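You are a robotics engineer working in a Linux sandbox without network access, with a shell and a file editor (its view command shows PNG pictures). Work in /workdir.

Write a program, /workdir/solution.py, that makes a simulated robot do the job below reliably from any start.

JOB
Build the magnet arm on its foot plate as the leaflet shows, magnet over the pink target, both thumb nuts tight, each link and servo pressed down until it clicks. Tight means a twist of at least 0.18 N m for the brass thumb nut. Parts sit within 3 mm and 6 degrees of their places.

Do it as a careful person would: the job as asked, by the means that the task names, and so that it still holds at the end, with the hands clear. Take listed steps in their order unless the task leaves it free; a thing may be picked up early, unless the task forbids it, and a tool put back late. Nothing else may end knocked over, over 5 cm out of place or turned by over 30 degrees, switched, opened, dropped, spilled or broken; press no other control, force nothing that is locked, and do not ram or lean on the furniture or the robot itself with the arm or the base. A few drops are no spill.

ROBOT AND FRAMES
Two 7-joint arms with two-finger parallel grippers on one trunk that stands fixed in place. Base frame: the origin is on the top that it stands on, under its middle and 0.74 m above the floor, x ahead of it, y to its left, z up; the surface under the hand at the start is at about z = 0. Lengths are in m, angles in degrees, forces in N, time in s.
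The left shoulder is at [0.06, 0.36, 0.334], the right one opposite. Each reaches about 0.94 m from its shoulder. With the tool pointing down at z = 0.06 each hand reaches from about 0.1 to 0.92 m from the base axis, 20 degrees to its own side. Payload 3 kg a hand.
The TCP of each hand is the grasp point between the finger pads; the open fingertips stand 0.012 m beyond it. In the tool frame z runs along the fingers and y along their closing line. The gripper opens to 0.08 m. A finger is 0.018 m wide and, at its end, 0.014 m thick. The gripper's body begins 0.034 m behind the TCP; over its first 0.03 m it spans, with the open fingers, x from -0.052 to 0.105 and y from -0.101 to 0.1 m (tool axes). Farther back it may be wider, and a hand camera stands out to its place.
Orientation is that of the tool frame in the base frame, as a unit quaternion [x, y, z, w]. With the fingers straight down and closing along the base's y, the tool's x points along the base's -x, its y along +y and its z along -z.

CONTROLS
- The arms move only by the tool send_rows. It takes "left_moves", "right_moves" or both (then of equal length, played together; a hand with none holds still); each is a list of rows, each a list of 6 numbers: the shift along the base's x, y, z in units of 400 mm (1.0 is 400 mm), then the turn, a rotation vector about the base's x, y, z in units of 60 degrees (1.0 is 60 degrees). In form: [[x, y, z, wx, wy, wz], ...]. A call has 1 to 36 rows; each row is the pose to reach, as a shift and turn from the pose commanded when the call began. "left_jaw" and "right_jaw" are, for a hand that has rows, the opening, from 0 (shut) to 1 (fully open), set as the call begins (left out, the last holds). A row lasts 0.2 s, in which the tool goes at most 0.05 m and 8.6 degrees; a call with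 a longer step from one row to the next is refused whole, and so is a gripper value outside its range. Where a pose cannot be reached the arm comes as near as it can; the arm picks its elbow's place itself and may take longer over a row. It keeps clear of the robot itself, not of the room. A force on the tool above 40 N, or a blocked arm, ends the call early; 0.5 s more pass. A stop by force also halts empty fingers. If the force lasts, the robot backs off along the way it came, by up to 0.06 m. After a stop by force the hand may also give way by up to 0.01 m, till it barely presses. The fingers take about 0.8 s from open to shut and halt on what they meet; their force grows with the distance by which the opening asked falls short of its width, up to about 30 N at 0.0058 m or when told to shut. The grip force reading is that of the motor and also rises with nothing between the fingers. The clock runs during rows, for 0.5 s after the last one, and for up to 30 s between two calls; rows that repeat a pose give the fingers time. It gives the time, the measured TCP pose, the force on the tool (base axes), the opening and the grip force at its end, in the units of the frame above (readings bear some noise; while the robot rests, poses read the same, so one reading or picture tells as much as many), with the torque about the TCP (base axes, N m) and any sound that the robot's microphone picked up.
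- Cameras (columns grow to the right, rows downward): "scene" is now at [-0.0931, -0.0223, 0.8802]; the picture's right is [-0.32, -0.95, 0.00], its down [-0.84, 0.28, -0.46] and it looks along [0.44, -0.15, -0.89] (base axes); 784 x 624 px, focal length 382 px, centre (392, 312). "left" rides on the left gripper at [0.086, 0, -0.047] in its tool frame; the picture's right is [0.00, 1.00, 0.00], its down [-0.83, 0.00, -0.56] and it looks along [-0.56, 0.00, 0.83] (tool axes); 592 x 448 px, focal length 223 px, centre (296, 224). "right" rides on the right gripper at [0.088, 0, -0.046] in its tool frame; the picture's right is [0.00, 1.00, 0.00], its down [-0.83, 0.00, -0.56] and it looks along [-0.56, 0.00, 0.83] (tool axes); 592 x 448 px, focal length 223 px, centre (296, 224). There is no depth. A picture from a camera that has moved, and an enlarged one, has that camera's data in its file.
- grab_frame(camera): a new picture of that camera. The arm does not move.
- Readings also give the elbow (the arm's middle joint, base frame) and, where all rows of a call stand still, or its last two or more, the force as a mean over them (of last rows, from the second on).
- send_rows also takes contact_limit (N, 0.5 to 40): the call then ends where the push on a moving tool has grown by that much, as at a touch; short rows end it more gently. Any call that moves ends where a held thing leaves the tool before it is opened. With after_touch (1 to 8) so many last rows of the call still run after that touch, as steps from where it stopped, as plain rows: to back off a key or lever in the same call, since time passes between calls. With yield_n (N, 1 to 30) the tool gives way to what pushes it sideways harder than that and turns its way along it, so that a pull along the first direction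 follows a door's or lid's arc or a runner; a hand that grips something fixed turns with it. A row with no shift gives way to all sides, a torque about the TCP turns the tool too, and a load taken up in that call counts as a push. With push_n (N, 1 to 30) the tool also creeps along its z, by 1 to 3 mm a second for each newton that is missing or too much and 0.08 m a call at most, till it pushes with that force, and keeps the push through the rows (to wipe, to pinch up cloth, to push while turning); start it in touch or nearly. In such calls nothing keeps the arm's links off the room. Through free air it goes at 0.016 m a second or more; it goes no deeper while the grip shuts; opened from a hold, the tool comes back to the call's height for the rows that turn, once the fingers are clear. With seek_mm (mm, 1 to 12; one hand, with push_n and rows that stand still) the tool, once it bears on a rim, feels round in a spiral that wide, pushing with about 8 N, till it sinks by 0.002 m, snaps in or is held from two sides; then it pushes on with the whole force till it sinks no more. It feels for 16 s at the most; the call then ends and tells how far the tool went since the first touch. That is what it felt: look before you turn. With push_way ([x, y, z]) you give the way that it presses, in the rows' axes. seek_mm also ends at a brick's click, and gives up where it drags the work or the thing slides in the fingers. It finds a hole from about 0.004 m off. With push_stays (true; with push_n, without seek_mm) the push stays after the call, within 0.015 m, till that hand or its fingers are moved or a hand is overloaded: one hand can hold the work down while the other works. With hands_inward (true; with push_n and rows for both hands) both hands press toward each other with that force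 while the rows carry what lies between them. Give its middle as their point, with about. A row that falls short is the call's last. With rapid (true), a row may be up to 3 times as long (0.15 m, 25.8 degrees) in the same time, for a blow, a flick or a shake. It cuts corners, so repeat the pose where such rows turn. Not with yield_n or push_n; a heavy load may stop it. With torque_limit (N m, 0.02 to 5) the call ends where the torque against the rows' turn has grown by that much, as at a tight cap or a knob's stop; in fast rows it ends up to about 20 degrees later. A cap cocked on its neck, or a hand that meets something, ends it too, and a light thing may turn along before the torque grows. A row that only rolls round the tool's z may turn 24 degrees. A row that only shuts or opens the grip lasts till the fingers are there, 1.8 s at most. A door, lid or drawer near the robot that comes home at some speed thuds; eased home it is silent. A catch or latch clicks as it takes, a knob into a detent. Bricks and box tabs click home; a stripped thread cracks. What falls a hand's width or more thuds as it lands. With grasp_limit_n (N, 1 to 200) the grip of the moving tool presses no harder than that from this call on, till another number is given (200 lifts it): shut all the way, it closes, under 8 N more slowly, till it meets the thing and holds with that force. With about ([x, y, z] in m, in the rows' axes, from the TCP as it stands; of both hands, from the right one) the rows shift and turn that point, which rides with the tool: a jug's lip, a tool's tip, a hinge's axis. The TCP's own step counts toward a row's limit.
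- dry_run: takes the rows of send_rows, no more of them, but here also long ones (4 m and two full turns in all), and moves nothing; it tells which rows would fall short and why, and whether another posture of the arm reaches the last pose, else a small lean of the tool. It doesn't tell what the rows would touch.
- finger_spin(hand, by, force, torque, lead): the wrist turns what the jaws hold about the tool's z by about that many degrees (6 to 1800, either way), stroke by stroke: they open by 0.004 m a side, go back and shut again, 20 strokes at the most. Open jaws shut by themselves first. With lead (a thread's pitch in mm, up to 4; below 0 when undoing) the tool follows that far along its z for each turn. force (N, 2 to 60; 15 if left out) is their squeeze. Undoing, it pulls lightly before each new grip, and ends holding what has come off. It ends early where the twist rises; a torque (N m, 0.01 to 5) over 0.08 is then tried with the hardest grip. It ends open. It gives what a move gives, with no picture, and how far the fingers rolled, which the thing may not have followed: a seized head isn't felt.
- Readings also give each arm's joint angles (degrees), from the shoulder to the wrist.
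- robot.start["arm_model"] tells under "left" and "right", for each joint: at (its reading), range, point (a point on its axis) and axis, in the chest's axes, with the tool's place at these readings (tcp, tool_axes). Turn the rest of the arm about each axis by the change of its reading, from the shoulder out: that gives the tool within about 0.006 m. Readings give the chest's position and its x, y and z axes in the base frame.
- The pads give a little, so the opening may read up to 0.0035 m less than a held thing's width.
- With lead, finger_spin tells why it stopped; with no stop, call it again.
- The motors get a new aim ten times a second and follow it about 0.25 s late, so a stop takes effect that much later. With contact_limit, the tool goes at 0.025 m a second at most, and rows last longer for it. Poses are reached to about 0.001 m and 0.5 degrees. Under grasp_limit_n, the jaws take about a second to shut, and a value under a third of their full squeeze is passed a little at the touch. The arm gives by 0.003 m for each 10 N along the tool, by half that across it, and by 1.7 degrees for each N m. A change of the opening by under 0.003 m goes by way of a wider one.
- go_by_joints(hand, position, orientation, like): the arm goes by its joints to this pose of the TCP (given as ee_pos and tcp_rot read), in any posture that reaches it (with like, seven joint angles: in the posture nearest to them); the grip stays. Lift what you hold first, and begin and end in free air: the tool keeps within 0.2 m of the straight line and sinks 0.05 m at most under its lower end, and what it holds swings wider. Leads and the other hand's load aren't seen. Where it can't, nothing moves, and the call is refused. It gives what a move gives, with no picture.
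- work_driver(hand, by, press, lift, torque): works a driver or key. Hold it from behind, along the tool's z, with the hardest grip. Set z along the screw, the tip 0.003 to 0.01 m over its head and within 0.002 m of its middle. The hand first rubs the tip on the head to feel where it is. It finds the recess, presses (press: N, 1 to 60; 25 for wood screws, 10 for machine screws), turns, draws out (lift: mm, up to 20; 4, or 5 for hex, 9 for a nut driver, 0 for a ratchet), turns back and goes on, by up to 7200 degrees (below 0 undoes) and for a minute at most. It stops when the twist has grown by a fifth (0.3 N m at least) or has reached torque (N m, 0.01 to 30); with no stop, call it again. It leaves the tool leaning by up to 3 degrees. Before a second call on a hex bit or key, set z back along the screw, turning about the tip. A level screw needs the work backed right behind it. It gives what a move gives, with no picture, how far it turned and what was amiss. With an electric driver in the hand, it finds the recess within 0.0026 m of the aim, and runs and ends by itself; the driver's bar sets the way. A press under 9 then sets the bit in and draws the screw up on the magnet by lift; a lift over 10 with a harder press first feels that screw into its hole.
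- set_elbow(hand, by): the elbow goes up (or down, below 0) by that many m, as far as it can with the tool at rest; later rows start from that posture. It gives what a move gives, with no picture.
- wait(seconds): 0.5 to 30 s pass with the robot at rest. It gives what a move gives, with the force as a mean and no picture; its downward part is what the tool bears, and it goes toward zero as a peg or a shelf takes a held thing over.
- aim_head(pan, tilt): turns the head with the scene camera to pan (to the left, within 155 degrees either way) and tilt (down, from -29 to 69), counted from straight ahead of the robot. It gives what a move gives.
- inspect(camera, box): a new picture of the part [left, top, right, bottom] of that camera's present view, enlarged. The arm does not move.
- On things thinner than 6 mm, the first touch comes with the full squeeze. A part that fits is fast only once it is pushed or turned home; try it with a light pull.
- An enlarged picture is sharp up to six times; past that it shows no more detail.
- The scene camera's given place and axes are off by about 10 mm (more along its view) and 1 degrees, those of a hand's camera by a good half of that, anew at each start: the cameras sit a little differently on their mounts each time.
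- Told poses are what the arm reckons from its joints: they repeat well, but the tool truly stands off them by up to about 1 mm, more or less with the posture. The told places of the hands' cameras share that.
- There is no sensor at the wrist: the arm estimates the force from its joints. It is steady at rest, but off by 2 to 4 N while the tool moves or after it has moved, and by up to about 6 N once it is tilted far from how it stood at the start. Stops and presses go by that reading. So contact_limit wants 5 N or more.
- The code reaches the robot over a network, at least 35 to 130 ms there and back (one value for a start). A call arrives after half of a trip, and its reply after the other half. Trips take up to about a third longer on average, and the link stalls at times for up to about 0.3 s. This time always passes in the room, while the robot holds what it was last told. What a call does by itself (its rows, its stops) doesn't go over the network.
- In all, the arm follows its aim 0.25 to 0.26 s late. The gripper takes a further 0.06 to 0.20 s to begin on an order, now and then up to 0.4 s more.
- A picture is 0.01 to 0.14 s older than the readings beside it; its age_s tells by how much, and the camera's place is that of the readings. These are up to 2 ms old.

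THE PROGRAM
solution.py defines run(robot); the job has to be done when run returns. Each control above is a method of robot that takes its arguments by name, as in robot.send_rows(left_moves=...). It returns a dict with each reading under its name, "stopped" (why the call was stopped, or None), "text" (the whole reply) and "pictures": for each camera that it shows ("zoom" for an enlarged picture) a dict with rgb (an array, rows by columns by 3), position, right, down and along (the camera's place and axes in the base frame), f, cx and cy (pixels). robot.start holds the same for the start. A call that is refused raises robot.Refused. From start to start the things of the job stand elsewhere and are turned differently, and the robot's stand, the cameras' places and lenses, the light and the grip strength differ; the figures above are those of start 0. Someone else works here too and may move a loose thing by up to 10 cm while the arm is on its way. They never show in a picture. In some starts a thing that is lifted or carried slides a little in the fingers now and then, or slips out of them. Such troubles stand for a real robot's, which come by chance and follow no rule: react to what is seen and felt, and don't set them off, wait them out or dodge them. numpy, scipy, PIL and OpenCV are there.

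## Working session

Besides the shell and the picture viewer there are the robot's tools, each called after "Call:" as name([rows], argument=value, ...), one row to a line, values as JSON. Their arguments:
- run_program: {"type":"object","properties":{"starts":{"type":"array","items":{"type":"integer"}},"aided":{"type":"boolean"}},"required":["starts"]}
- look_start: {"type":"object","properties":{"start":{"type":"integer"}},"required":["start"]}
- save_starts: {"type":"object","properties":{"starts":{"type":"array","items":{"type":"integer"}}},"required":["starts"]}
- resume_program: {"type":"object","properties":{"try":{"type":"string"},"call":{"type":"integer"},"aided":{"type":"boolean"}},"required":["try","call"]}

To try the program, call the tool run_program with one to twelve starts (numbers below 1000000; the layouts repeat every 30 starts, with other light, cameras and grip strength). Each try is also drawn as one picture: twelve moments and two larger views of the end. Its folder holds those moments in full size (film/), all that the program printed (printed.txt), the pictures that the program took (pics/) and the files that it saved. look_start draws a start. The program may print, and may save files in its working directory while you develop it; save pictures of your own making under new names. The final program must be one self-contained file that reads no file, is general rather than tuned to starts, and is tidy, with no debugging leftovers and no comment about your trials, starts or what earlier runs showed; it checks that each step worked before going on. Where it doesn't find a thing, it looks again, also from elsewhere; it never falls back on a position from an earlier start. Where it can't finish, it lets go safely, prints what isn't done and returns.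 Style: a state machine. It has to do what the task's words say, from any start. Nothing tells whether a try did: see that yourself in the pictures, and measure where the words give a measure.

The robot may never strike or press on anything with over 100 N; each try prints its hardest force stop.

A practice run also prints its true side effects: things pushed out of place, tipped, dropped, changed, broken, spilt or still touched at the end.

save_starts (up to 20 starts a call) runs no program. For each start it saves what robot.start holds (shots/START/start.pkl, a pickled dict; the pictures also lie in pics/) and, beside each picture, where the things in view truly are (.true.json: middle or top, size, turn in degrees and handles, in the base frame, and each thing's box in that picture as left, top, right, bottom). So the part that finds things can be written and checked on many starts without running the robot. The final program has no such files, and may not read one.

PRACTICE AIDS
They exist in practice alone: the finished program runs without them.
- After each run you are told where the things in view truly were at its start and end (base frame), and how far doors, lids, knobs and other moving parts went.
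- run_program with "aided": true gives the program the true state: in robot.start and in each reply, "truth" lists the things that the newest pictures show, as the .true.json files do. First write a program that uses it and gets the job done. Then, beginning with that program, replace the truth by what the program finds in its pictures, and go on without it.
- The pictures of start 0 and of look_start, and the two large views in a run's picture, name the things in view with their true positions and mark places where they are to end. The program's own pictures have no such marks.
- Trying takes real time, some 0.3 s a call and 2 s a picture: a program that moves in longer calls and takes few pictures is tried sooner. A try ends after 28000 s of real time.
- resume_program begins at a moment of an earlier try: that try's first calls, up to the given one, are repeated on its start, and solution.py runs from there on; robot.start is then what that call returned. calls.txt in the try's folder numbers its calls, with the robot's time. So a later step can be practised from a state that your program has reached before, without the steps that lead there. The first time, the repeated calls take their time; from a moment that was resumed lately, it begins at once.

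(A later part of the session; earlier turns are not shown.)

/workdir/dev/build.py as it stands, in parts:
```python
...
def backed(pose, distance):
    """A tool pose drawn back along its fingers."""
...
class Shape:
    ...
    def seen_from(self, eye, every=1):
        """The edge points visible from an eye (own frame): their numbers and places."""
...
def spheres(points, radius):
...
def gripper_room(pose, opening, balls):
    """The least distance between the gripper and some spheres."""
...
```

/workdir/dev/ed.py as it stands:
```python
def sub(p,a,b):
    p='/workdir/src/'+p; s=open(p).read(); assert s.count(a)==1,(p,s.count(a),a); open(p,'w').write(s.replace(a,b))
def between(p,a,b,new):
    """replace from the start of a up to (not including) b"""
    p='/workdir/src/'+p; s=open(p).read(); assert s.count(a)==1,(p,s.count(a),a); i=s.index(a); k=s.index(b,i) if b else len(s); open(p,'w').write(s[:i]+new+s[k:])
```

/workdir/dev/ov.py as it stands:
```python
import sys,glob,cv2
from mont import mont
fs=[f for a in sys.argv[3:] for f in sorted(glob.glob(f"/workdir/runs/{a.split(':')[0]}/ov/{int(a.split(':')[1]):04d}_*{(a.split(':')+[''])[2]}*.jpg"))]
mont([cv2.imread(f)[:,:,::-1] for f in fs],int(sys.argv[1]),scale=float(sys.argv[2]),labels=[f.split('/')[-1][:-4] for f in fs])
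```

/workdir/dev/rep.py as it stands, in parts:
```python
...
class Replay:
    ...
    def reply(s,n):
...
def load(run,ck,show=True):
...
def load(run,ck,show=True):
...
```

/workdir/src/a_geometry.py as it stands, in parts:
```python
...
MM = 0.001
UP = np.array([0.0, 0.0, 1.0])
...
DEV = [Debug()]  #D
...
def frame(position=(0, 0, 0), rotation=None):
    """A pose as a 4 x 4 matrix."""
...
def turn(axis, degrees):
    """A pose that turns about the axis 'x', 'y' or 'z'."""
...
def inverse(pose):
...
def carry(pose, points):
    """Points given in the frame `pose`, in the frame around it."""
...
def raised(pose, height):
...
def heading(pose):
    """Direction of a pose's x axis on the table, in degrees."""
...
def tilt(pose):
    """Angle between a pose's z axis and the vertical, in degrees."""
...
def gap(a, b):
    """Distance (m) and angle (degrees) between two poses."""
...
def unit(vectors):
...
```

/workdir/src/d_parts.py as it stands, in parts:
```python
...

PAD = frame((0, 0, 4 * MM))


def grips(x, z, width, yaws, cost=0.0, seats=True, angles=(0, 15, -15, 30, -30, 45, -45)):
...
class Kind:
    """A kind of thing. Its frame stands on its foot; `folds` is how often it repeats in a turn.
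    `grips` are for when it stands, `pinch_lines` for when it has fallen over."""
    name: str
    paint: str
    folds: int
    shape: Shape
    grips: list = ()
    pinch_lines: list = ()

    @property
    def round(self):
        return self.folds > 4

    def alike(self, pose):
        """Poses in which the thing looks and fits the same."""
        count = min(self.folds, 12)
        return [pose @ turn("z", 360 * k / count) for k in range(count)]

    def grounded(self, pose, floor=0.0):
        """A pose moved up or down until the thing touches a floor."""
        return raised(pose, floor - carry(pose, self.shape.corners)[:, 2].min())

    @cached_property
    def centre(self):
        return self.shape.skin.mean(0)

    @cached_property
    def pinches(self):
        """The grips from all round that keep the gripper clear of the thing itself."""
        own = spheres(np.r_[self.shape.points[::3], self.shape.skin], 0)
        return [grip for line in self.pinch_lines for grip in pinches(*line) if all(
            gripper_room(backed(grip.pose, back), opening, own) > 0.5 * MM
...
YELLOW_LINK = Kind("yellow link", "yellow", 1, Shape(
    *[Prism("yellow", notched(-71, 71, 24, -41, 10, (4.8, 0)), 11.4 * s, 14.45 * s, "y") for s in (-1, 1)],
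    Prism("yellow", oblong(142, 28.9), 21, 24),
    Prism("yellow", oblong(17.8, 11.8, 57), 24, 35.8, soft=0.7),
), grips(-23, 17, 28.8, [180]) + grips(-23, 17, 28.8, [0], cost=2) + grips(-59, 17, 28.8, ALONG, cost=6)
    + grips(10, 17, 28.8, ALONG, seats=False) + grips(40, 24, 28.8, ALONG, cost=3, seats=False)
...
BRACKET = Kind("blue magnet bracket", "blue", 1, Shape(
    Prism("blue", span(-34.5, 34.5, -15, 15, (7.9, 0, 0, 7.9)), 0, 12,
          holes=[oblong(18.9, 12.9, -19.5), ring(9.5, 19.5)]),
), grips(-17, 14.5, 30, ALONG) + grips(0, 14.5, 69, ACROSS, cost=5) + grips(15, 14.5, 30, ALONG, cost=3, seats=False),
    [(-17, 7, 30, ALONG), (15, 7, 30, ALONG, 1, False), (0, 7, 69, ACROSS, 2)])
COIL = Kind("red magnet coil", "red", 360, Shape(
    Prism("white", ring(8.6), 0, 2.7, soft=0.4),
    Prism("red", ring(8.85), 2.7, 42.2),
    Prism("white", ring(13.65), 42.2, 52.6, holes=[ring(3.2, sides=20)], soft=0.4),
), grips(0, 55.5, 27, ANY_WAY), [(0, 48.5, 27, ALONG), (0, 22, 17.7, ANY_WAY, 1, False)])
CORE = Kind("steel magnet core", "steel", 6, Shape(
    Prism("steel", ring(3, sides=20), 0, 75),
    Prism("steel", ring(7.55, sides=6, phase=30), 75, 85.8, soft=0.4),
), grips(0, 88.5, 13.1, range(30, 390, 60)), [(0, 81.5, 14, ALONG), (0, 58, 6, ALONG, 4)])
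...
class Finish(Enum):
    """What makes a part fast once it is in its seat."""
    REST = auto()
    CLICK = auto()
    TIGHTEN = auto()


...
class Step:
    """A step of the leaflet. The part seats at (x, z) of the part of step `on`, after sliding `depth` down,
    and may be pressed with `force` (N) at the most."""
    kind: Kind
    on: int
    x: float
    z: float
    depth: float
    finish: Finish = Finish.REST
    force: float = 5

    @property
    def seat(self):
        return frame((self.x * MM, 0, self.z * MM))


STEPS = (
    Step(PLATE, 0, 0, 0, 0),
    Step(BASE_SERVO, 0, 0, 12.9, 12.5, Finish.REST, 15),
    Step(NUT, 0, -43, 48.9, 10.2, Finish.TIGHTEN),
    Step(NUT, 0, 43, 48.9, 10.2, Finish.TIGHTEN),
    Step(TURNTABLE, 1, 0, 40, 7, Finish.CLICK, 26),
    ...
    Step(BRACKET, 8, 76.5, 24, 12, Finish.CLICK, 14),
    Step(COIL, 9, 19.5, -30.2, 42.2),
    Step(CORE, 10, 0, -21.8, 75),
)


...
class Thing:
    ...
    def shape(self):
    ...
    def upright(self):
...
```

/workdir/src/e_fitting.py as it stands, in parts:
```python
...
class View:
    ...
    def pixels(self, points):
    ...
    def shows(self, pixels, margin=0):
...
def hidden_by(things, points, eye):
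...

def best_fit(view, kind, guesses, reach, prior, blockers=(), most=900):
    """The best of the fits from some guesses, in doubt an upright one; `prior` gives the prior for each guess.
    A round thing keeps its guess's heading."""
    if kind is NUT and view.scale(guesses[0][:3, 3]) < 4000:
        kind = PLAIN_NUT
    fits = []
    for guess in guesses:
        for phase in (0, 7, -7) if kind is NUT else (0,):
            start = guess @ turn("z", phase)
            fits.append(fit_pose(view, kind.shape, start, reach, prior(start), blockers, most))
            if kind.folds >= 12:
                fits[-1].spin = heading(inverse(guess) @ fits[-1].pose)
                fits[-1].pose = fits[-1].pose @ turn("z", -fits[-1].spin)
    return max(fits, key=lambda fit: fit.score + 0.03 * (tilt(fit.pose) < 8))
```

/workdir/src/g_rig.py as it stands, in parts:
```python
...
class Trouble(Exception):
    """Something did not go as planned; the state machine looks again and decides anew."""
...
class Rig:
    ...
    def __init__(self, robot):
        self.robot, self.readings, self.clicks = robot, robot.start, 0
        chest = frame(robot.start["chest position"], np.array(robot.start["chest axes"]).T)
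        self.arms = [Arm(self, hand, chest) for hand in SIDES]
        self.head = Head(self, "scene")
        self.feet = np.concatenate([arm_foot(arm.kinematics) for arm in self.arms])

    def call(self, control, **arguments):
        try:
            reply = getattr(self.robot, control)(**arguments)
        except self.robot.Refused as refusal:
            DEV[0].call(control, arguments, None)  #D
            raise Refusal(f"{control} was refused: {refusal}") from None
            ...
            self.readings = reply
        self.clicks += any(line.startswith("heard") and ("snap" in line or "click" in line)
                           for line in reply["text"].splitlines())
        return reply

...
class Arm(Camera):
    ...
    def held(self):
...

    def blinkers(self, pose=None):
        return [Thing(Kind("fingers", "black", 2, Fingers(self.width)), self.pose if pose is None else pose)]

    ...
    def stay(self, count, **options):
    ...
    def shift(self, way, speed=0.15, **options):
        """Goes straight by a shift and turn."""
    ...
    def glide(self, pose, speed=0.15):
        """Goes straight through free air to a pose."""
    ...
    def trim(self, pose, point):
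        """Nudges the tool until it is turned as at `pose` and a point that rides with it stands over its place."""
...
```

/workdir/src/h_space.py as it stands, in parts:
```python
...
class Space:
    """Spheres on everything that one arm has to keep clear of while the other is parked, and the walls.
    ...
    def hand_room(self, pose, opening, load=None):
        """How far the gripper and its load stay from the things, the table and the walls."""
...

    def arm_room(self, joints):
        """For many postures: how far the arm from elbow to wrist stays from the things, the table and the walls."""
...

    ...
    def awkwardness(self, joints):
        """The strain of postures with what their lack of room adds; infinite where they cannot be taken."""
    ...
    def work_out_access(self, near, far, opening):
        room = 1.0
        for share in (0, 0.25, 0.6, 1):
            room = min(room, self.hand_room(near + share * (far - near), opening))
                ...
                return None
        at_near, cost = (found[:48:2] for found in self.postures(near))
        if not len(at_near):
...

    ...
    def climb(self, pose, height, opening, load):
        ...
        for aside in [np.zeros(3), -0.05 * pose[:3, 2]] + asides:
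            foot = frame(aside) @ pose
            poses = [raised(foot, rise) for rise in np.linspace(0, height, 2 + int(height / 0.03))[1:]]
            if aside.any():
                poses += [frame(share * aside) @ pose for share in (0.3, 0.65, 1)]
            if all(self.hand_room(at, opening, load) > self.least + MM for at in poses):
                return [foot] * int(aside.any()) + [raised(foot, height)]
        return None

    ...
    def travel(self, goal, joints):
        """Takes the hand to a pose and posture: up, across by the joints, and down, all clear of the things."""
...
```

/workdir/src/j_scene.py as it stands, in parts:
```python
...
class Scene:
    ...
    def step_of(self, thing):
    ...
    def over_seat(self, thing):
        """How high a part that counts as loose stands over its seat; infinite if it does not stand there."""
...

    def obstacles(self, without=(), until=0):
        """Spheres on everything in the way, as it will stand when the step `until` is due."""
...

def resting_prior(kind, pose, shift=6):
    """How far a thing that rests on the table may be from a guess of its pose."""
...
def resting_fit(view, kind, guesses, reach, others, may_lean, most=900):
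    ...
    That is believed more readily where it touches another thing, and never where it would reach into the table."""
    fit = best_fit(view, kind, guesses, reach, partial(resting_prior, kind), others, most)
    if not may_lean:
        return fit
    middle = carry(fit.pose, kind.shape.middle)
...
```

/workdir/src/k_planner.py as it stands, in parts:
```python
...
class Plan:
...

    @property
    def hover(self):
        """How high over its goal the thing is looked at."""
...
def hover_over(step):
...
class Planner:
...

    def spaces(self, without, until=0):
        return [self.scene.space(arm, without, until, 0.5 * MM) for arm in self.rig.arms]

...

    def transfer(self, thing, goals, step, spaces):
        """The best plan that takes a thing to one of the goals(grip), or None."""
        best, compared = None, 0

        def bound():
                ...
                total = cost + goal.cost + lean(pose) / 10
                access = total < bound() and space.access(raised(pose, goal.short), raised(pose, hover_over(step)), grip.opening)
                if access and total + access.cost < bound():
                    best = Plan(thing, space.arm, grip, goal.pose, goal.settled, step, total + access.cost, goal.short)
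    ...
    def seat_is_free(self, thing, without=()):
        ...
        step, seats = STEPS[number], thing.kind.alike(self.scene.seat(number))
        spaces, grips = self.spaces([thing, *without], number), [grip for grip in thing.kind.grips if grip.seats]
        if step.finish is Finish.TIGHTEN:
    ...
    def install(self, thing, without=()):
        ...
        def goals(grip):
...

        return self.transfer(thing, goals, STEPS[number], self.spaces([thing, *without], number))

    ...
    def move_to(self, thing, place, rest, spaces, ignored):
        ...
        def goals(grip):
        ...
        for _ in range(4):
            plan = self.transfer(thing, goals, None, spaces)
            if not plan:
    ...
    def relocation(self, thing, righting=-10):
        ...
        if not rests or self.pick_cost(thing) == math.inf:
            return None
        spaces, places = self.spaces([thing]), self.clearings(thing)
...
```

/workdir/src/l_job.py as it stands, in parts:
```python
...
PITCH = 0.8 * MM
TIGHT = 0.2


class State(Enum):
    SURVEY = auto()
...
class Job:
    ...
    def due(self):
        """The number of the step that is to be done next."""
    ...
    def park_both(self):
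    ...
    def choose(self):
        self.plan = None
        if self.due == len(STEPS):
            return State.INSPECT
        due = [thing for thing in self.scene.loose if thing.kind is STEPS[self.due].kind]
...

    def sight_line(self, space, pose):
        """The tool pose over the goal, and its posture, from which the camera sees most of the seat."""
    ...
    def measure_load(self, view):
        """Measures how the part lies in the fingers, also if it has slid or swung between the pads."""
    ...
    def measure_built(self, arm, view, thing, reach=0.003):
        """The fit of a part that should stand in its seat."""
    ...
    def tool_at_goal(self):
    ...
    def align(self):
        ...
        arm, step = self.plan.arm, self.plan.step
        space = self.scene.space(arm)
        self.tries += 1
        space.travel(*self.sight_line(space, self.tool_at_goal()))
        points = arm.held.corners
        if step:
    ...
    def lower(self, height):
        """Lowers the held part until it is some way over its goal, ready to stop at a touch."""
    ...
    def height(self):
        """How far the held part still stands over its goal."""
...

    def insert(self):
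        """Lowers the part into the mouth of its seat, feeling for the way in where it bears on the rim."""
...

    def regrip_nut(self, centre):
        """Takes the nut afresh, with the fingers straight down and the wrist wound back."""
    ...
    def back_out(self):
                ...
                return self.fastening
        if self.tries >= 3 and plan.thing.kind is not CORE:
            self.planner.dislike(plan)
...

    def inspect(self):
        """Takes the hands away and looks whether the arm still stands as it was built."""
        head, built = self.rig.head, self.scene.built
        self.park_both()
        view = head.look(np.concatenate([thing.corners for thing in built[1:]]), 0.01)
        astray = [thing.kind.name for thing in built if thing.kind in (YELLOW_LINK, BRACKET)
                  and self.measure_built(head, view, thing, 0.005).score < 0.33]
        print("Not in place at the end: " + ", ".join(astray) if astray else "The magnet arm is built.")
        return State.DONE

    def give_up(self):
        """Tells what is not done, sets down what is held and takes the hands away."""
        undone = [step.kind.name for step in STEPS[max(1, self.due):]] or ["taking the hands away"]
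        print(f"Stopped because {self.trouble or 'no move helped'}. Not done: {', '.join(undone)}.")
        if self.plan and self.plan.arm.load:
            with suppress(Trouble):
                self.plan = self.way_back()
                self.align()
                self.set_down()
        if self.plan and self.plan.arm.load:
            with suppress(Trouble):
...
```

```bash
cd /workdir/dev; awk '$1>=236' ../runs/031_start91/log.txt | grep -v "neighbour\|== " | cut -c1-220; python -B ov.py 4 0.5 031_start91:245 031_start91:250 031_start91:255 031_start91:258 031_start91:281 031_start91:286 031_start91:290 031_start91:299 031_start91:307
```

```text
236 388s sight [-0.98]
239 396s    go_by_joints {'hand': 'left'} stopped (left hand): the held thing left the tool; the commanded pose is now the measured one
239 396s TROUBLE the brass thumb nut slipped out of the left hand
244 400s  fit left brass thumb nut score 0.00 n0 px/mm 6.2 at [0.58,-0.139,0.008] 0.0 tilt 0.0 err [250.3,30.2,0.] yaw -8.0 truetilt 180 top 1 paint 0.966 spill 0.457 guesses 25
245 400s  fit left brass thumb nut score 0.84 n159 px/mm 9.9 at [0.328,-0.169,0.007] -180.0 tilt 179.8 err [-2.,0.1,-0.5] yaw -8.0 truetilt 180 top 0.635 paint 0.459 spill 0 guesses 22
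245 400s PLAN MOVE brass thumb nut left grip p1482 lean -30>50 tilt 180>100>90 cost 31.1 short 0.0 caution 1.0 from [0.328,-0.169] to [0.363,-0.225,0.015]
250 422s  fit left brass thumb nut score 0.58 n349 px/mm 8.2 at [0.328,-0.169,0.003] 180.0 tilt 0.1 err [-2.,-0.4,-4.8] yaw -8.0 truetilt 180
250 422s PLAN brass thumb nut left grip 10 lean -0>0 tilt 0>0>0 cost 9.7 short 0.0 caution 1.0 from [0.328,-0.169] to [0.355,-0.013,0.049]
255 433s  fit left brass thumb nut score 0.69 n330 px/mm 7.7 at [0.328,-0.17,0.003] 180.0 tilt 0.2 err [-1.7,-0.7,-5.3] yaw -8.0 truetilt 180
255 433s TROUBLE there is no room to grasp the brass thumb nut
258 439s PLAN MOVE brass thumb nut right grip LOOSE lean 16>16 tilt 0>0>0 cost 8.6 short 0.0 caution 1.0 from [0.328,-0.17] to [0.36,-0.23,0.]
265 452s  fit right brass thumb nut score 0.64 n333 px/mm 7.5 at [0.33,-0.169,0.003] 180.0 tilt 0.1 err [0.3,0.4,-5.3] yaw -8.0 truetilt 180
268 456s  fit right brass thumb nut score 0.72 n324 px/mm 9.7 at [0.33,-0.169,0.003] 180.0 tilt 0.2 err [0.4,0.2,-5.1] yaw -8.0 truetilt 180
270 461s    down off [0.839,0.402,-0.404] 0.2deg F [0.4,-0.5,-0.3] T [-0.05,-0.02,0.] w 36.7
271 464s    shut off [0.,0.,0.] 0.0deg F [0.6,-0.2,-0.1] T [0.,0.,-0.01] w 25.0 0.0259
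274 469s    tugged off [0.3,-0.2,3.8] 0.4deg F [-0.3,-1.1,-2.3] T [0.03,0.01,-0.08] w 25.0
280 475s  fit right brass thumb nut score 0.00 n0 px/mm 6.1 at [0.355,-0.013,0.057] -90.2 tilt 0.0 err [0.6,-85.6,-0.1] yaw -8.2 seat 1
281 475s  fit right brass thumb nut score 0.60 n332 px/mm 6.2 at [0.36,-0.23,0.003] -0.0 tilt 0.1 err [0.9,0.8,-4.9] yaw -11.0 truetilt 180 top 0.942 paint 0.837 spill 0 guesses 26
281 475s TROUBLE no hand can bring the brass thumb nut to its seat
285 495s  fit right brass thumb nut score 0.12 n337 px/mm 4.2 at [0.359,-0.013,0.055] -90.2 tilt 3.8 err [4.9,-86.1,-2.] yaw -8.2 seat 1
286 495s  fit right brass thumb nut score 0.54 n318 px/mm 3.8 at [0.36,-0.23,0.008] -180.0 tilt 179.8 err [0.8,1.3,-0.4] yaw -11.0 truetilt 180 top 0.923 paint 0.859 spill 0 guesses 26
286 495s PLAN MOVE brass thumb nut right grip p1873 lean 0>-0 tilt 180>180>180 cost 9.7 short 0.0 caution 1.0 from [0.36,-0.23] to [0.52,-0.39,0.016]
290 511s  fit right brass thumb nut score 0.67 n332 px/mm 7.5 at [0.36,-0.231,0.003] -180.0 tilt 0.4 err [1.3,0.4,-5.2] yaw -11.0 truetilt 180
290 511s TROUBLE no hand can bring the brass thumb nut to its seat
298 535s  fit left brass thumb nut score 0.35 n229 px/mm 3.2 at [0.352,-0.011,0.072] -90.2 tilt 7.3 err [-1.5,-84.1,15.] yaw -8.2 seat 1
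299 535s  fit left brass thumb nut score 0.49 n314 px/mm 3.9 at [0.358,-0.23,0.008] 180.0 tilt 179.8 err [-0.883,0.508,0.266] yaw -11.0 truetilt 180 top 0.889 paint 0.834 spill 0 guesses 23
299 535s PLAN MOVE brass thumb nut right grip p1873 lean 0>-0 tilt 180>180>180 cost 10.5 short 0.0 caution 1.0 from [0.358,-0.231] to [0.52,-0.39,0.016]
307 556s  fit right brass thumb nut score 0.66 n334 px/mm 7.5 at [0.36,-0.231,0.003] -180.0 tilt 0.2 err [1.4,0.3,-5.1] yaw -11.0 truetilt 180
307 556s TROUBLE no hand can bring the brass thumb nut to its seat
```

View /tmp/m.png

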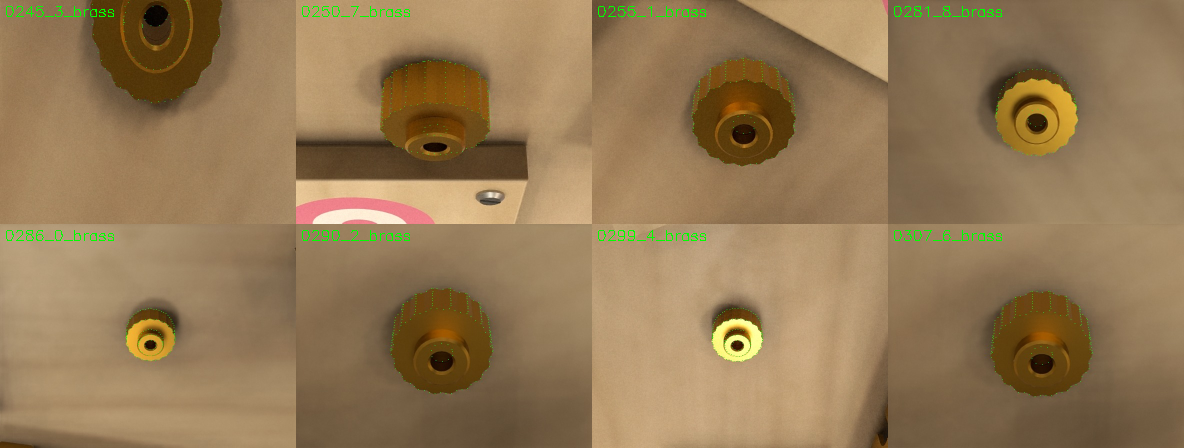

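```bash
cd /workdir/dev; cp -r ../src /tmp/src_bak_031; cat > /tmp/e.py <<'E'
from ed import *
# --- margins on the upper part of the arm, strokes looked at closely
between('j_scene.py','    def obstacles(self','def resting_prior','''    def obstacles(self, without=(), until=0, snug=False):
        """Spheres on everything in the way, as it will stand when the step `until` is due. A brush would knock the
        snapped parts loose, so only `snug` strokes, those at a seat, may come close to them."""
        tower = self.built + [Thing(STEPS[n].kind, self.seat(n)) for n in range(len(self.built), until)]
        loose = [thing for thing in self.loose if thing not in without and self.step_of(thing) >= until]
        snug = snug or any(self.over_seat(thing) < math.inf for thing in without)
        groups = ((tower[1:FIRST_FRAIL], 0.0), (tower[FIRST_FRAIL:], 0.0 if snug else 7 * MM),
                  (tower[:1] + loose, 2.5 * MM), (self.leaflets, 10 * MM))
        return np.concatenate([self.clutter] + [spheres(carry(thing.pose, thing.shape.cloud), self.caution * margin)
                                                for things, margin in groups for thing in things])

    def space(self, arm, without=(), until=0, least=-MM, snug=False):
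        return Space(arm, self.obstacles(without, until, snug), self.walls, least)


''')
sub('d_parts.py','''    Step(CORE, 10, 0, -21.8, 75),
)
''','''    Step(CORE, 10, 0, -21.8, 75, Finish.WEIGHT),
)
FIRST_FRAIL = 5
''')
sub('d_parts.py','Step(COIL, 9, 19.5, -30.2, 42.2),','Step(COIL, 9, 19.5, -30.2, 42.2, Finish.WEIGHT),')
sub('d_parts.py','''    REST = auto()
''','''    WEIGHT = auto()
    PUSH = auto()
''')
sub('d_parts.py','''    finish: Finish = Finish.REST
    force: float = 5
''','''    finish: Finish = Finish.PUSH
    force: float = 15
''')
sub('d_parts.py','12.9, 12.5, Finish.REST, 15)','12.9, 12.5)')
sub('d_parts.py','42.2, Finish.WEIGHT)','42.2, Finish.WEIGHT, 5)')
sub('d_parts.py','75, Finish.WEIGHT)','75, Finish.WEIGHT, 5)')
between('h_space.py','    def arm_room(self','    def arm_room(self','''    def stroke_room(self, start, end, opening, load=None):
        """The hand's least room on a straight stroke, which is looked at the more closely the tighter it is."""
        length, gone, least = max(gap(start, end)[0], MM), 0.0, 1.0
        while True:
            room = self.hand_room(start + gone / length * (end - start), opening, load)
            least = min(least, room)
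            if gone == length or least < self.least:
                return least
            gone = min(length, gone + np.clip(1.5 * room, 0.009, 0.03))

''')
between('h_space.py','''        room = 1.0
        for share in (0, 0.25''','        at_near, cost','''        room = self.stroke_room(near, far, opening)
        if room < self.least:
            return None
''')
between('h_space.py','''            foot = frame(aside) @ pose
''','        return None','''            foot = frame(aside) @ pose
            corners = [foot] * int(aside.any()) + [raised(foot, height)]
            start = frame(0.008 * unit(corners[0][:3, 3] - pose[:3, 3])) @ pose
            if all(self.stroke_room(*stroke, opening, load) > self.least + MM for stroke in pairwise([start] + corners)):
                return corners
''')
# --- planner: snug strokes at seats
sub('k_planner.py','''    def spaces(self, without, until=0):
        return [self.scene.space(arm, without, until, 0.5 * MM) for arm in self.rig.arms]''','''    def spaces(self, without, until=0, snug=False):
        return [self.scene.space(arm, without, until, 0.5 * MM, snug) for arm in self.rig.arms]''')
sub('k_planner.py','''    def transfer(self, thing, goals, step, spaces):
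        """The best plan that takes a thing to one of the goals(grip), or None."""
        best, compared = None, 0
''','''    def transfer(self, thing, goals, step, spaces, spaces_at_goal):
        """The best plan that takes a thing to one of the goals(grip), or None."""
        best, compared, at_goal = None, 0, dict(zip(spaces, spaces_at_goal))
''')
sub('k_planner.py','''                access = total < bound() and space.access(raised(pose, goal.short), raised(pose, hover_over(step)), grip.opening)
''','''                stroke = raised(pose, goal.short), raised(pose, hover_over(step))
                access = total < bound() and at_goal[space].access(*stroke, grip.opening)
''')
sub('k_planner.py','spaces, grips = self.spaces([thing, *without], number), [grip','spaces, grips = self.spaces([thing, *without], number, True), [grip')
sub('k_planner.py','''        return self.transfer(thing, goals, STEPS[number], self.spaces([thing, *without], number))''','''        spaces = [self.spaces([thing, *without], number, snug) for snug in (False, True)]
        return self.transfer(thing, goals, STEPS[number], *spaces)''')
sub('k_planner.py','self.transfer(thing, goals, None, spaces)','self.transfer(thing, goals, None, spaces, spaces)')
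# --- a flat fit has to stay on its floor
sub('j_scene.py','''    fit = best_fit(view, kind, guesses, reach, partial(resting_prior, kind), others, most)
    if not may_lean:
''','''    fits = [best_fit(view, kind, [guess], reach, partial(resting_prior, kind), others, most) for guess in guesses]
    for fit, guess in zip(fits, guesses) if may_lean else ():
        fit.score -= 0.08 * max(0, abs(fit.pose[2, 3] - guess[2, 3]) / MM - 2)
    fit = max(fits, key=merit)
    if not may_lean:
''')
sub('e_fitting.py','''    return max(fits, key=lambda fit: fit.score + 0.03 * (tilt(fit.pose) < 8))''','''    return max(fits, key=merit)''')
sub('e_fitting.py','''def best_fit(view, kind, guesses, reach, prior, blockers=(), most=900):
    """The best of the fits from some guesses, in doubt an upright one; `prior` gives the prior for each guess.
    A round thing keeps its guess's heading."""''','''def merit(fit):
    """In doubt a thing is taken to stand upright."""
    return fit.score + 0.03 * (tilt(fit.pose) < 8)


def best_fit(view, kind, guesses, reach, prior, blockers=(), most=900):
    """The best of the fits from some guesses; `prior` gives the prior for each. A round thing keeps its heading."""''')
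# --- sounds
sub('g_rig.py','self.robot, self.readings, self.clicks = robot, robot.start, 0','self.robot, self.readings, self.clicks, self.loosened = robot, robot.start, 0, False')
sub('g_rig.py','''        self.clicks += any(line.startswith("heard") and ("snap" in line or "click" in line)
                           for line in reply["text"].splitlines())
''','''        heard = " ".join(line for line in reply["text"].splitlines() if line.startswith("heard"))
        self.clicks += "snap" in heard or "click" in heard
        self.loosened |= "pop" in heard
''')
# --- job
sub('l_job.py','''        if self.due == len(STEPS):
            return State.INSPECT''','''        if self.due == len(STEPS) or self.rig.loosened:
            return State.INSPECT''')
between('l_job.py','    def sight_line(self','    @property\n    def mouth','''    def share_seen(self, tool):
        """How much of the seat the camera would see past the fingers and their load, from a pose of the tool."""
        arm, parent = self.plan.arm, self.scene.built[self.plan.step.on]
        lens = arm.lens_at(tool)
        points = carry(parent.pose, parent.shape.seen_from(carry(inverse(parent.pose), lens.eye), 3)[1])
        points = points[np.linalg.norm(points - self.mouth, axis=1) < 0.05]
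        blockers = arm.blinkers(tool) + [Thing(arm.load.kind, tool @ arm.load.pose)]
        return (lens.shows(lens.pixels(points), 10) & ~hidden_by(blockers, points, lens.eye)).sum() / max(1, len(points))

    def sight_line(self):
        """A tool pose over the goal, and its posture, from which the camera sees the seat well; another at each try."""
        plan, arm, pose = self.plan, self.plan.arm, self.tool_at_goal()
        space, above = self.scene.space(arm, snug=True), raised(pose, plan.hover)
        access = space.access(raised(pose, plan.short), above, arm.width)
        if not access:
            raise Trouble(f"the {arm.name} hand cannot reach the goal with this grip")
        if not plan.step:
            return above, access.joints
        side, options = unit(pose[:3, 1] * (1, 1, 0)), []
        for x, y in product((0, -25, 25, -60, 60), (0, -35, 35, -60, 60)):
            look = frame((x * np.cross(side, UP) + y * side) * MM) @ above
            joints, arrived = arm.kinematics.glide(access.joints, look)
            cost = space.awkwardness(joints)[0] / 100 + (math.hypot(x, y) / 135) ** 2
            if x == y == 0 or (arrived[0] and cost < 1 and space.stroke_room(above, look, arm.width, arm.load) > 8 * MM):
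                options.append((cost - self.share_seen(look), look, joints[0]))
        options.sort(key=lambda option: option[0])
        DEV[0].log("sight", [(round(o[0], 2), np.round((o[1] - above)[:2, 3] * 1000)) for o in options[:3]], len(options))  #D
        return options[(self.tries - 1) % 3 % len(options)][1:]

''')
sub('l_job.py','''        space = self.scene.space(arm)
        self.tries += 1
        space.travel(*self.sight_line(space, self.tool_at_goal()))
''','''        self.tries += 1
        self.scene.space(arm).travel(*self.sight_line())
''')
sub('g_rig.py','''    def blinkers(self, pose=None):
''','''    def lens_at(self, tool):
        """The camera as it would stand at a pose of the tool."""
        self.lens.pose = tool @ self.mount @ self.correction
        return self.lens

    def blinkers(self, pose=None):
''')
between('l_job.py','    def insert(self):','    def regrip_nut','''    def is_in(self):
        """Whether the held part has passed the mouth of its seat."""
        step = self.plan.step
        return self.clicked() or self.height() < (step.depth - (4.5 if step.finish is Finish.WEIGHT else 2.5)) * MM

    def dip(self, aside):
        """Lowers the held part from just over the mouth of its seat until it touches, and tells whether it is in."""
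        arm = self.plan.arm
        over = frame(aside) @ raised(self.tool_at_goal(), (self.plan.step.depth + 3) * MM)
        arm.glide(over, 0.05)
        arm.trim(over, arm.load.pose[:3, 3])
        DEV[0].seat("over", self)  #D
        arm.shift(-0.009 * UP, 0.008, contact_limit=6)
        DEV[0].seat("mouth", self)  #D
        return self.is_in()

    def insert(self):
        """Lowers the part into the mouth of its seat. Where it bears on the rim, the hand feels round for the way in;
        at the end of the overhang, which would not stand that, it only dips the part at one place after another."""
        arm, step = self.plan.arm, self.plan.step
        arm.glide(raised(self.tool_at_goal(), self.plan.hover), 0.1)
        self.lower((step.depth + 8) * MM)
        self.measure_load(arm.look(arm.held.corners, 0.008))
        self.clicks_before, sturdy = self.rig.clicks, step.force >= 15
        if not any(map(self.dip, DIPS[:1] if sturdy else DIPS)) and sturdy:
            arm.stay(2, push_n=8, seek_mm=3, push_way=[0, 0, -1])
            DEV[0].seat("seek", self)  #D
        if not self.is_in():
            raise Trouble(f"the {step.kind.name} does not find its way in")
        return self.fastening

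    def clicked(self):
        return self.rig.clicks > self.clicks_before

    def press(self):
        """Presses the part home. Where no click is heard, a light pull tells whether it is fast all the same."""
        arm, step = self.plan.arm, self.plan.step
        if self.height() > MM and not self.clicked():
            beyond = MM - self.plan.short if step.finish is Finish.WEIGHT else 3 * MM
            arm.shift(-(self.height() + beyond) * UP, 0.02, contact_limit=6)
            DEV[0].seat("slide", self)  #D
        if step.finish is Finish.CLICK:
            for share in (0.4, 0.7, 1):
                if not self.clicked():
                    arm.stay(6, push_n=share * step.force, push_way=[0, 0, -1])
                    DEV[0].seat(f"push{share}", self)  #D
            if not self.clicked() and (self.height() > 2 * MM or not arm.shift(6 * MM * UP, 0.005, contact_limit=5)):
                raise Trouble(f"the {step.kind.name} does not click")
        elif step.finish is Finish.PUSH:
            arm.stay(8, push_n=step.force, push_way=[0, 0, -1])
            DEV[0].seat("push", self)  #D
            if self.height() > 3.5 * MM:
                raise Trouble(f"the {step.kind.name} does not go all the way in")
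        elif self.height() > max(6 * MM, (step.depth - 35) * MM):
            raise Trouble(f"the {step.kind.name} does not slide in")
        return State.RELEASE

''')
sub('l_job.py','''TIGHT = 0.2
''','''TIGHT = 0.2
DIPS = [radius * MM * turn("z", yaw)[:3, 0] for radius, yaws in (
    (0, [0]), (0.7, (90, 270, 0, 180)), (1.3, (45, 225, 135, 315, 90, 270, 0, 180))) for yaw in yaws]
''')
sub('l_job.py','''        if self.tries >= 3 and plan.thing.kind is not CORE:''','''        if self.rig.loosened or (self.tries >= 3 and plan.thing.kind is not CORE):''')
between('l_job.py','    def inspect(self):','    def give_up','''    def inspect(self):
        """Takes the hands away and looks whether the arm still stands as it was built.
        If a joint was heard to come loose, the parts that are gone from its top are due again."""
        head, built = self.rig.head, self.scene.built
        self.park_both()
        view = head.look(np.concatenate([thing.corners for thing in built]), 0.01)

        def astray(thing):
            return self.measure_built(head, view, thing, 0.005).score < 0.33

        while self.rig.loosened and len(built) >= FIRST_FRAIL and astray(built[-1]):
            self.scene.fallen.add(built.pop().kind)
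        self.rig.loosened = False
        if self.due < len(STEPS):
            return State.SEARCH
        names = [thing.kind.name for thing in built if thing.kind in (YELLOW_LINK, BRACKET) and astray(thing)]
        print("Not in place at the end: " + ", ".join(names) if names else "The magnet arm is built.")
        return State.DONE

''')
E
python -B - < /tmp/e.py; head -20 ../src/a_geometry.py; python --version; grep -n "REST" ../src/*; grep -h "heard" ../runs/03*/log.txt | sed 's/.*heard/heard/' | sort | uniq -c
```

```text
import math
from collections import Counter
from contextlib import suppress
from dataclasses import dataclass, field, replace
from enum import Enum, auto
from functools import cache, cached_property, partial
from itertools import islice, product

import cv2
import numpy as np
from scipy.ndimage import correlate1d
from scipy.optimize import least_squares
from scipy.spatial import ConvexHull, cKDTree
from scipy.spatial.distance import cdist
from scipy.spatial.transform import Rotation

MM = 0.001
UP = np.array([0.0, 0.0, 1.0])
SIDES = {"left": 1, "right": -1}
class Debug:  #D
Python 3.13.15
      2 heard: pop
      1 heard: pop, pop, pop, thud
     54 heard: snap
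     16 heard: thud
```

```bash
cd /workdir/dev; cat > /tmp/e.py <<'E'
from ed import *
sub('a_geometry.py','import islice, product','import islice, pairwise, product')
sub('l_job.py','self.height() > max(6 * MM, (step.depth - 35) * MM):','self.height() > (step.depth - 35) * MM:')
E
python -B - < /tmp/e.py; cd ..; sh dev/mk.sh; cd dev; grep "PLAN yellow" ../runs/031_start93/log.txt; cat > _a.py <<'E'
from rep import *
for kind in [s.kind for s in STEPS[1:]]:
    own=spheres(np.r_[kind.shape.points[::3],kind.shape.skin],0)
    out=[]
    for i,g in enumerate(kind.grips):
        r=gripper_room(g.pose,g.opening,own)
        eye=carry(g.pose,(0.087,0,-0.047)); d=np.linalg.norm(own[:,:3]-eye,axis=1).min()
        if r<0.004 or d<0.03: out.append((i,round(r*1000,1),round(d*1000),g.seats))
    print(kind.name,out)
    out=[]
    for i,g in enumerate(kind.pinches):
        eye=carry(g.pose,(0.087,0,-0.047)); d=np.linalg.norm(own[:,:3]-eye,axis=1).min()
        if d<0.025: out.append((i,round(d*1000)))
    print('   p',len(kind.pinches),out)
E
export OMP_NUM_THREADS=1 OPENBLAS_NUM_THREADS=1; python -B _a.py | sed 's/np.float64//g'
```

```text
621 986s PLAN yellow link right grip 9 lean -15>-15 tilt 0>0>0 cost 11.3 short 0.0 caution 1.0 from [0.179,0.03] to [0.354,0.039,0.206]
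646 1020s PLAN yellow link left grip 0 lean -0>0 tilt 0>0>0 cost 7.1 short 0.0 caution 1.0 from [0.203,0.032] to [0.354,0.039,0.206]
base servo [(10, (3.0), 80, True), (11, (3.0), 80, True), (12, (3.0), 55, True), (13, (3.0), 55, True), (28, (1.7), 94, True), (29, (1.7), 94, True), (30, (2.6), 101, True), (31, (2.6), 101, True), (32, (2.6), 90, True), (33, (2.6), 90, True), (34, (2.2), 104, True), (35, (2.2), 104, True), (36, (2.2), 86, True), (37, (2.2), 86, True), (38, (1.7), 106, True), (39, (1.7), 106, True), (40, (1.7), 82, True), (41, (1.7), 82, True)]
   p 468 []
brass thumb nut []
   p 2304 []
brass thumb nut []
   p 2304 []
grey turntable [(0, (1.5), 82, True), (1, (1.5), 82, True), (2, (1.5), 87, True), (3, (1.5), 87, True), (4, (1.5), 80, True), (5, (1.5), 80, True), (6, (1.5), 93, True), (7, (1.5), 93, True), (8, (1.5), 75, True), (9, (1.5), 75, True), (10, (1.5), 99, True), (11, (1.5), 99, True), (12, (1.5), 70, True), (13, (1.5), 70, True), (14, (1.5), 85, True), (15, (1.5), 85, True), (16, (1.5), 89, True), (17, (1.5), 89, True), (18, (1.5), 80, True), (19, (1.5), 80, True), (20, (1.5), 94, True), (21, (1.5), 94, True), (22, (1.5), 75, True), (23, (1.5), 75, True), (24, (1.5), 99, True), (25, (1.5), 99, True), (26, (1.5), 70, True), (27, (1.5), 70, True)]
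   p 1152 []
shoulder servo []
   p 1060 []
red link []
   p 656 [(34, 17), (35, 20), (36, 20), (37, 20), (96, 17), (97, 20), (98, 20), (99, 20), (238, 12), (239, 15), (240, 16), (241, 14), (300, 12), (301, 15), (302, 16), (303, 14), (328, 18), (329, 21), (330, 19), (331, 24), (390, 18), (391, 21), (392, 19), (393, 24), (532, 19), (533, 22), (534, 20), (535, 24), (594, 19), (595, 22), (596, 20), (597, 24)]
elbow servo []
   p 1062 []
yellow link [(3, (-1.1), 80, True), (5, (-7.2), 91, True), (7, (5.4), 28, True), (9, (5.4), 10, True), (11, (-6.9), 8, True), (13, (-8.0), 15, True), (18, (0.8), 12, True), (22, (-7.3), 4, True), (25, (-7.2), 92, True), (26, (-7.3), 14, True), (33, (5.4), 24, False), (35, (3.2), 80, False), (36, (3.2), 40, False), (37, (3.9), 20, False), (38, (-7.0), 80, False), (39, (-4.8), 91, False), (40, (-4.6), 39, False), (41, (-7.3), 23, False), (47, (5.4), 25, False), (51, (-5.0), 1, False), (52, (-2.1), 86, False), (55, (-7.3), 11, False), (56, (1.5), 94, False), (57, (1.5), 94, False), (58, (1.6), 97, False), (59, (1.6), 97, False), (60, (1.6), 91, False), (61, (1.6), 91, False), (62, (1.5), 99, False), (63, (1.5), 99, False), (64, (1.5), 87, False), (65, (1.5), 87, False), (66, (1.6), 101, False), (67, (1.6), 101, False), (68, (1.6), 83, False), (69, (1.6), 83, False)]
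   p 539 [(38, 12), (39, 15), (40, 13), (41, 18), (50, 18), (51, 22), (52, 21), (53, 22), (140, 13), (141, 17), (142, 10), (155, 17), (156, 20), (157, 21), (158, 19), (219, 20), (220, 18), (221, 22), (222, 22), (224, 24), (282, 17), (283, 13), (284, 21), (285, 20), (286, 24), (287, 23), (301, 18), (302, 21), (303, 22), (304, 19), (413, 17), (414, 21), (415, 22), (416, 20)]
blue magnet bracket []
   p 500 []
red magnet coil []
   p 920 []
steel magnet core []
   p 234 [(36, 19), (37, 21), (38, 18), (39, 25), (104, 19), (105, 21), (106, 18), (107, 25)]
```

```bash
cd /workdir/dev; cat > /tmp/e.py <<'E'
from ed import *
sub('d_parts.py','''    `grips` are for when it stands, `pinch_lines` for when it has fallen over."""''','''    `top_grips` are for when it stands, `pinch_lines` for when it has fallen over."""''')
sub('d_parts.py','''    grips: list = ()
''','''    top_grips: list = ()
''')
between('d_parts.py','''    @cached_property
    def pinches(self):''','''    @cached_property
    def rests''','''    def usable(self, grips):
        """The grips that keep the gripper clear of the thing itself and, for seating it, the camera's view too."""
        own = spheres(np.r_[self.shape.points[::3], self.shape.skin], 0)
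        tree = cKDTree(own[:, :3])
        return [grip for grip in grips if not (grip.seats and tree.query(carry(grip.pose, LENS))[0] < 0.02) and all(
            gripper_room(backed(grip.pose, back), opening, own) > 0.5 * MM
            for back, opening in product((0, 0.015), (grip.width + 3 * MM, grip.opening)))]

    @cached_property
    def grips(self):
        return self.usable(self.top_grips)

    @cached_property
    def pinches(self):
        return self.usable(grip for line in self.pinch_lines for grip in pinches(*line))

''')
sub('d_parts.py','''PAD = frame((0, 0, 4 * MM))
''','''PAD = frame((0, 0, 4 * MM))
LENS = np.array([87, 0, -47]) * MM
''')
E
python -B - < /tmp/e.py; cd ..; sh dev/mk.sh; cd dev; cat > _a.py <<'E'
from rep import *
for kind in [s.kind for s in STEPS[1:]]: print(kind.name,len(kind.top_grips),len(kind.grips),len(kind.pinches))
E
export OMP_NUM_THREADS=1 OPENBLAS_NUM_THREADS=1; python -B _a.py; cat p1.py mc.py
```

```text
base servo 42 42 468
brass thumb nut 60 60 2304
brass thumb nut 60 60 2304
grey turntable 84 84 1152
shoulder servo 28 28 1060
red link 28 28 640
elbow servo 28 28 1062
yellow link 70 54 529
blue magnet bracket 42 42 500
red magnet coil 84 84 920
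steel magnet core 42 42 230
from data import *
import json,sys,time
from multiprocessing import Pool
def truth(s):
    T={}
    for c in ('scene','left','right'):
        for t in json.load(open(f'/workdir/shots/{s}/pics/000_{c}.true.json'))['things']: T[(t['name'],tuple(t['centre']))]=t
    if s in STARTS: return truths(data(s))
    return list(T.values())
class Fake:
    class Refused(Exception): pass
    def __init__(s,st): s.det=0; s.start=dict(st); s.r=dict(st,stopped=None,text=''); s.n=0
    def put(s,h,T,j): s.r=dict(s.r); s.r[h+'_ee_pos']=T[:3,3]; s.r[h+'_tcp_rot']=Rotation.from_matrix(T[:3,:3]).as_quat(); s.r[h+'_joint angles']=j; return s.r
    def go_by_joints(s,hand,position,orientation,like): s.n+=1; return s.put(hand,frame(position,Rotation.from_quat(orientation).as_matrix()),np.array(like))
    def send_rows(s,**k):
        for a in s.rig.arms:
            if a.name+'_moves' in k:
                w=np.array(k[a.name+'_moves'][-1])*np.repeat([.4,math.pi/3],3); T=a.pose; T=frame(T[:3,3]+w[:3],Rotation.from_rotvec(w[3:]).as_matrix()@T[:3,:3]); J=a.kinematics.postures(T); G,ok=a.kinematics.glide(a.joints,T)
                if ok[0] and (G>a.kinematics.low+2).all() and (G<a.kinematics.high-2).all(): J=G
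                if not len(J): raise s.Refused('unreachable')
                s.put(a.name,T,J[np.abs(J-a.joints).max(1).argmin()])
                if a.name+'_jaw' in k: s.r[a.name+'_grip_width']=k[a.name+'_jaw']*.08
        return s.r
def world(s):
    R=Fake(pickle.load(open(f'/workdir/shots/{s}/start.pkl','rb'))); j=Job(R); R.rig=j.rig; sc=j.scene; T=truth(s)
    for a in j.rig.arms: a.glide(raised(a.pose,.08))
    j.park_both()
    ly=[t for t in T if t['name']=='magnet arm leaflet'][0]['centre'][1]; ty=pickle.load(open('ty.pkl','rb'))[s]
    sc.built=[Thing(PLATE,frame([.355,ty,0])@turn('z',-90))]; sc.walls=Walls(ty-.61,.70); sc.wall=ty-.61; sc.bare[:]=(Ground.X[:,None]>0.0)&(Ground.X[:,None]<.6)&(Ground.Y>sc.wall)&(Ground.Y<.5)
    for t in T:
        if t['name'] in KN: sc.loose.append(Thing(KN[t['name']],tpose(t)))
        elif 'wood' in t['name']: sc.loose.append(Thing(BLOCK,tpose(t)))
        elif 'leaflet' in t['name']: sc.leaflets.append(Thing(CARD,tpose(t)@frame([0,-.0965,0])))

    return j,R
OFF=.168
_g=Space.grow
def grow(s,*a): s.arm.rig.robot.det+=1; return _g(s,*a)
Space.grow=grow
def one(s):
    j,R=world(s); sc=j.scene; out=[]; t0=time.process_time(); fails=0
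    while len(sc.built)<len(STEPS):
        n=len(sc.built)
        if STEPS[n].kind in sc.missing() and not any(t.kind is STEPS[n].kind for t in sc.loose): sc.built.append(Thing(STEPS[n].kind,sc.seat(n))); out.append('-'); continue
        p=None
        try:
            R.det=0; j.choose(); p=j.plan; a,th,g=p.arm,p.thing,p.grip
            j.free_space(a); pose,acc=j.pick_access(sc.space(a,[th])); a.jaws(g.opening); sc.space(a).travel(acc.far,acc.joints); a.glide(pose)
            a.jaws(g.width); sc.forget(th); a.load=Load(th.kind,inverse(g.pose),g.width); a.shift(lift_of(th.kind)*UP); sp=sc.space(a); sp.travel(*j.sight_line(sp,j.tool_at_goal())); a.glide(j.tool_at_goal()); j.let_go(Thing(th.kind,p.goal))
            (sc.built if p.step else sc.loose).append(Thing(th.kind,p.goal))
            lean=round(math.degrees(math.acos(min(1,-g.pose[2,2]))))
            out.append(f"{'' if p.step else 'MOVE'}{th.kind.name.split()[0][:4]}:{a.name[0]}{p.cost:.0f}"+(f'/{lean}' if lean else '')+(f'~{R.det}' if R.det else ''))
        except Trouble as e:
            out.append(f'[{STEPS[n].kind.name}: {e}]'); fails+=1
            if p:
                j.planner.dislike(p); p.arm.load=None
                if p.thing not in sc.loose: sc.loose.append(p.thing)
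                p.arm.shift(.05*UP)
            if not p or fails>6:
                sc.forget([t for t in sc.loose if t.kind is STEPS[n].kind][0]); sc.built.append(Thing(STEPS[n].kind,sc.seat(n)))
        if len(out)>30: break
    return f'{s} {time.process_time()-t0:.0f}s hops {R.n} '+' '.join(out)
if __name__=='__main__':
    if sys.argv[1:]==['off']:
        C=pickle.load(open('cams.pkl','rb'))
        for s in STARTS: print(C[s]['plate'][:2,3],C[s]['plate'][1,3]-[t for t in truths(data(s)) if t['name']=='magnet arm leaflet'][0]['centre'][1])
    else:
      with Pool(2) as p:
        for r in p.imap(one,[int(a) for a in sys.argv[1:]] or range(20)): print(r,flush=True)
from p1 import *
import copy
from dbg import fmt
def sample(seed):
    r=np.random.default_rng(seed); s=seed%20; j,R=world(s); sc=j.scene
    for _ in range(200):
        n=int(r.integers(1,12)); due=[t for t in sc.loose if t.kind is STEPS[n].kind]
        if due: break
    for m in range(1,n):
        d=[t for t in sc.loose if t.kind is STEPS[m].kind]
        if d: sc.forget(d[0])
        sc.built.append(Thing(STEPS[m].kind,sc.seat(m)))
    due=[t for t in sc.loose if t.kind is STEPS[n].kind]
    if not due: return None
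    th=due[0]; k=th.kind; sc.forget(th); obs=np.r_[sc.obstacles(),MAST,j.rig.feet]; drop=(seed%2==0 and seed<1000) or k is CORE
    tree=cKDTree(obs[:,:3])
    for _ in range(300):
        if drop:
            p=th.middle+(sc.seat(n)[:3,3]-th.middle)*r.uniform(0,1)+r.normal(0,.05,3)
            up=r.uniform()<{CORE:0,COIL:.15,RED_LINK:.3}.get(k,.6); rest=k.rests[0] if up or k is CORE else k.rests[int(r.integers(1,len(k.rests)))]
            if k is COIL and not up: rest=k.rests[1]
            if k is BRACKET and tilt(rest)>170: rest=k.rests[0]
            pose=frame(p*(1,1,0))@turn('z',r.uniform(0,360))@frame(-carry(rest,k.shape.middle)*(1,1,0))@rest
        elif seed==1041: pose=frame((.027,.139,0))@turn('z',r.uniform(0,360))
        else:
            pose=frame(turn('z',r.uniform(0,360))[:3,0]*r.uniform(.03,.1))@th.pose
        for floor in (0,.0121):
            P=raised(pose,floor); pts=carry(P,k.shape.cloud); loc=carry(inverse(sc.built[0].pose),carry(P,k.centre))
            on=abs(loc[1])<.045 and -.067<loc[0]<.167
            d,i=tree.query(pts); ok=(d-obs[i,3]>(-.0025 if floor else 0 if drop else .008)).all() and on==bool(floor) and (drop or not floor) and pts[:,0].min()>-.03 and pts[:,1].min()>sc.wall
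            if ok: break
        if ok: break
    else: return None
    th=Thing(k,P).laid(); sc.loose.append(th)
    for o in due[1:]: sc.forget(o); sc.clutter=np.r_[sc.clutter,spheres(carry(o.pose,o.shape.cloud),.002)]
    return j,th,drop
def trial(seed):
    x=sample(seed)
    if not x: return None
    j,th,drop=x; sc=j.scene; k=th.kind; t0=time.process_time(); out=[]; head=f"{seed} {'drop' if drop else 'move'} {k.name} tilt {tilt(th.pose):.0f} at {fmt(th.middle)} ty {sc.built[0].pose[1,3]:.2f}"
    j.planner.rescue=lambda:None; R=j.rig.robot; fails=0
    for _ in range(8):
        p=None; R.det=0
        try:
            j.choose(); p=j.plan; a,t,g=p.arm,p.thing,p.grip
            out.append(f"{'' if p.step else 'TUG' if g.loose else 'MOVE'}{t.kind.name[:4]}:{a.name[0]}{p.cost:.0f}"+(f'!{sc.caution}' if sc.caution<1 else '')+(f'^{p.short*1000:.0f}' if p.short else ''))
            j.free_space(a); pose,acc=j.pick_access(sc.space(a,[t])); a.jaws(g.opening); sc.space(a).travel(acc.far,acc.joints); a.glide(pose); out[-1]+='.'
            a.jaws(g.width); sc.forget(t)
            if g.loose: a.glide(p.goal@g.pose); p.retreat=unit(acc.far[:3,3]-pose[:3,3]); j.leave(p)
            else:
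                a.load=Load(t.kind,inverse(g.pose),g.width); a.shift(lift_of(t.kind)*UP); sp=sc.space(a); sp.travel(*j.sight_line(sp,j.tool_at_goal())); a.glide(raised(j.tool_at_goal(),p.short)); j.let_go(Thing(t.kind,p.goal))
            if R.det: out[-1]+=f'~{R.det}'
            if p.step:
                sc.built.append(Thing(t.kind,p.goal)); j.park_both()
                return not fails,head+' '+' '.join(out)+f' {time.process_time()-t0:.0f}s'
            sc.loose.append(Thing(t.kind,p.settled).laid())
        except Trouble as e:
            out.append(f'[{e}]'); fails+=1
            if not p or p.arm.load or fails>2: break
            j.planner.dislike(p)
    return False,head+' '+' '.join(out)+f' FAIL {time.process_time()-t0:.0f}s'
if __name__=='__main__':
    seeds=range(int(sys.argv[1]),int(sys.argv[2])) if len(sys.argv)==3 else [int(a) for a in sys.argv[1:]]
    with Pool(2) as p:
        res=[]
        for r in p.imap_unordered(trial,seeds):
            if r:
                res.append(r)
                if not r[0] or len(seeds)<30: print(r[1],flush=True)
    pickle.dump(res,open('/tmp/mc.pkl','wb'))
    for w in ('drop','move'): print(w,sum(r[0] for r in res if w in r[1]),'of',sum(1 for r in res if w in r[1]))
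```

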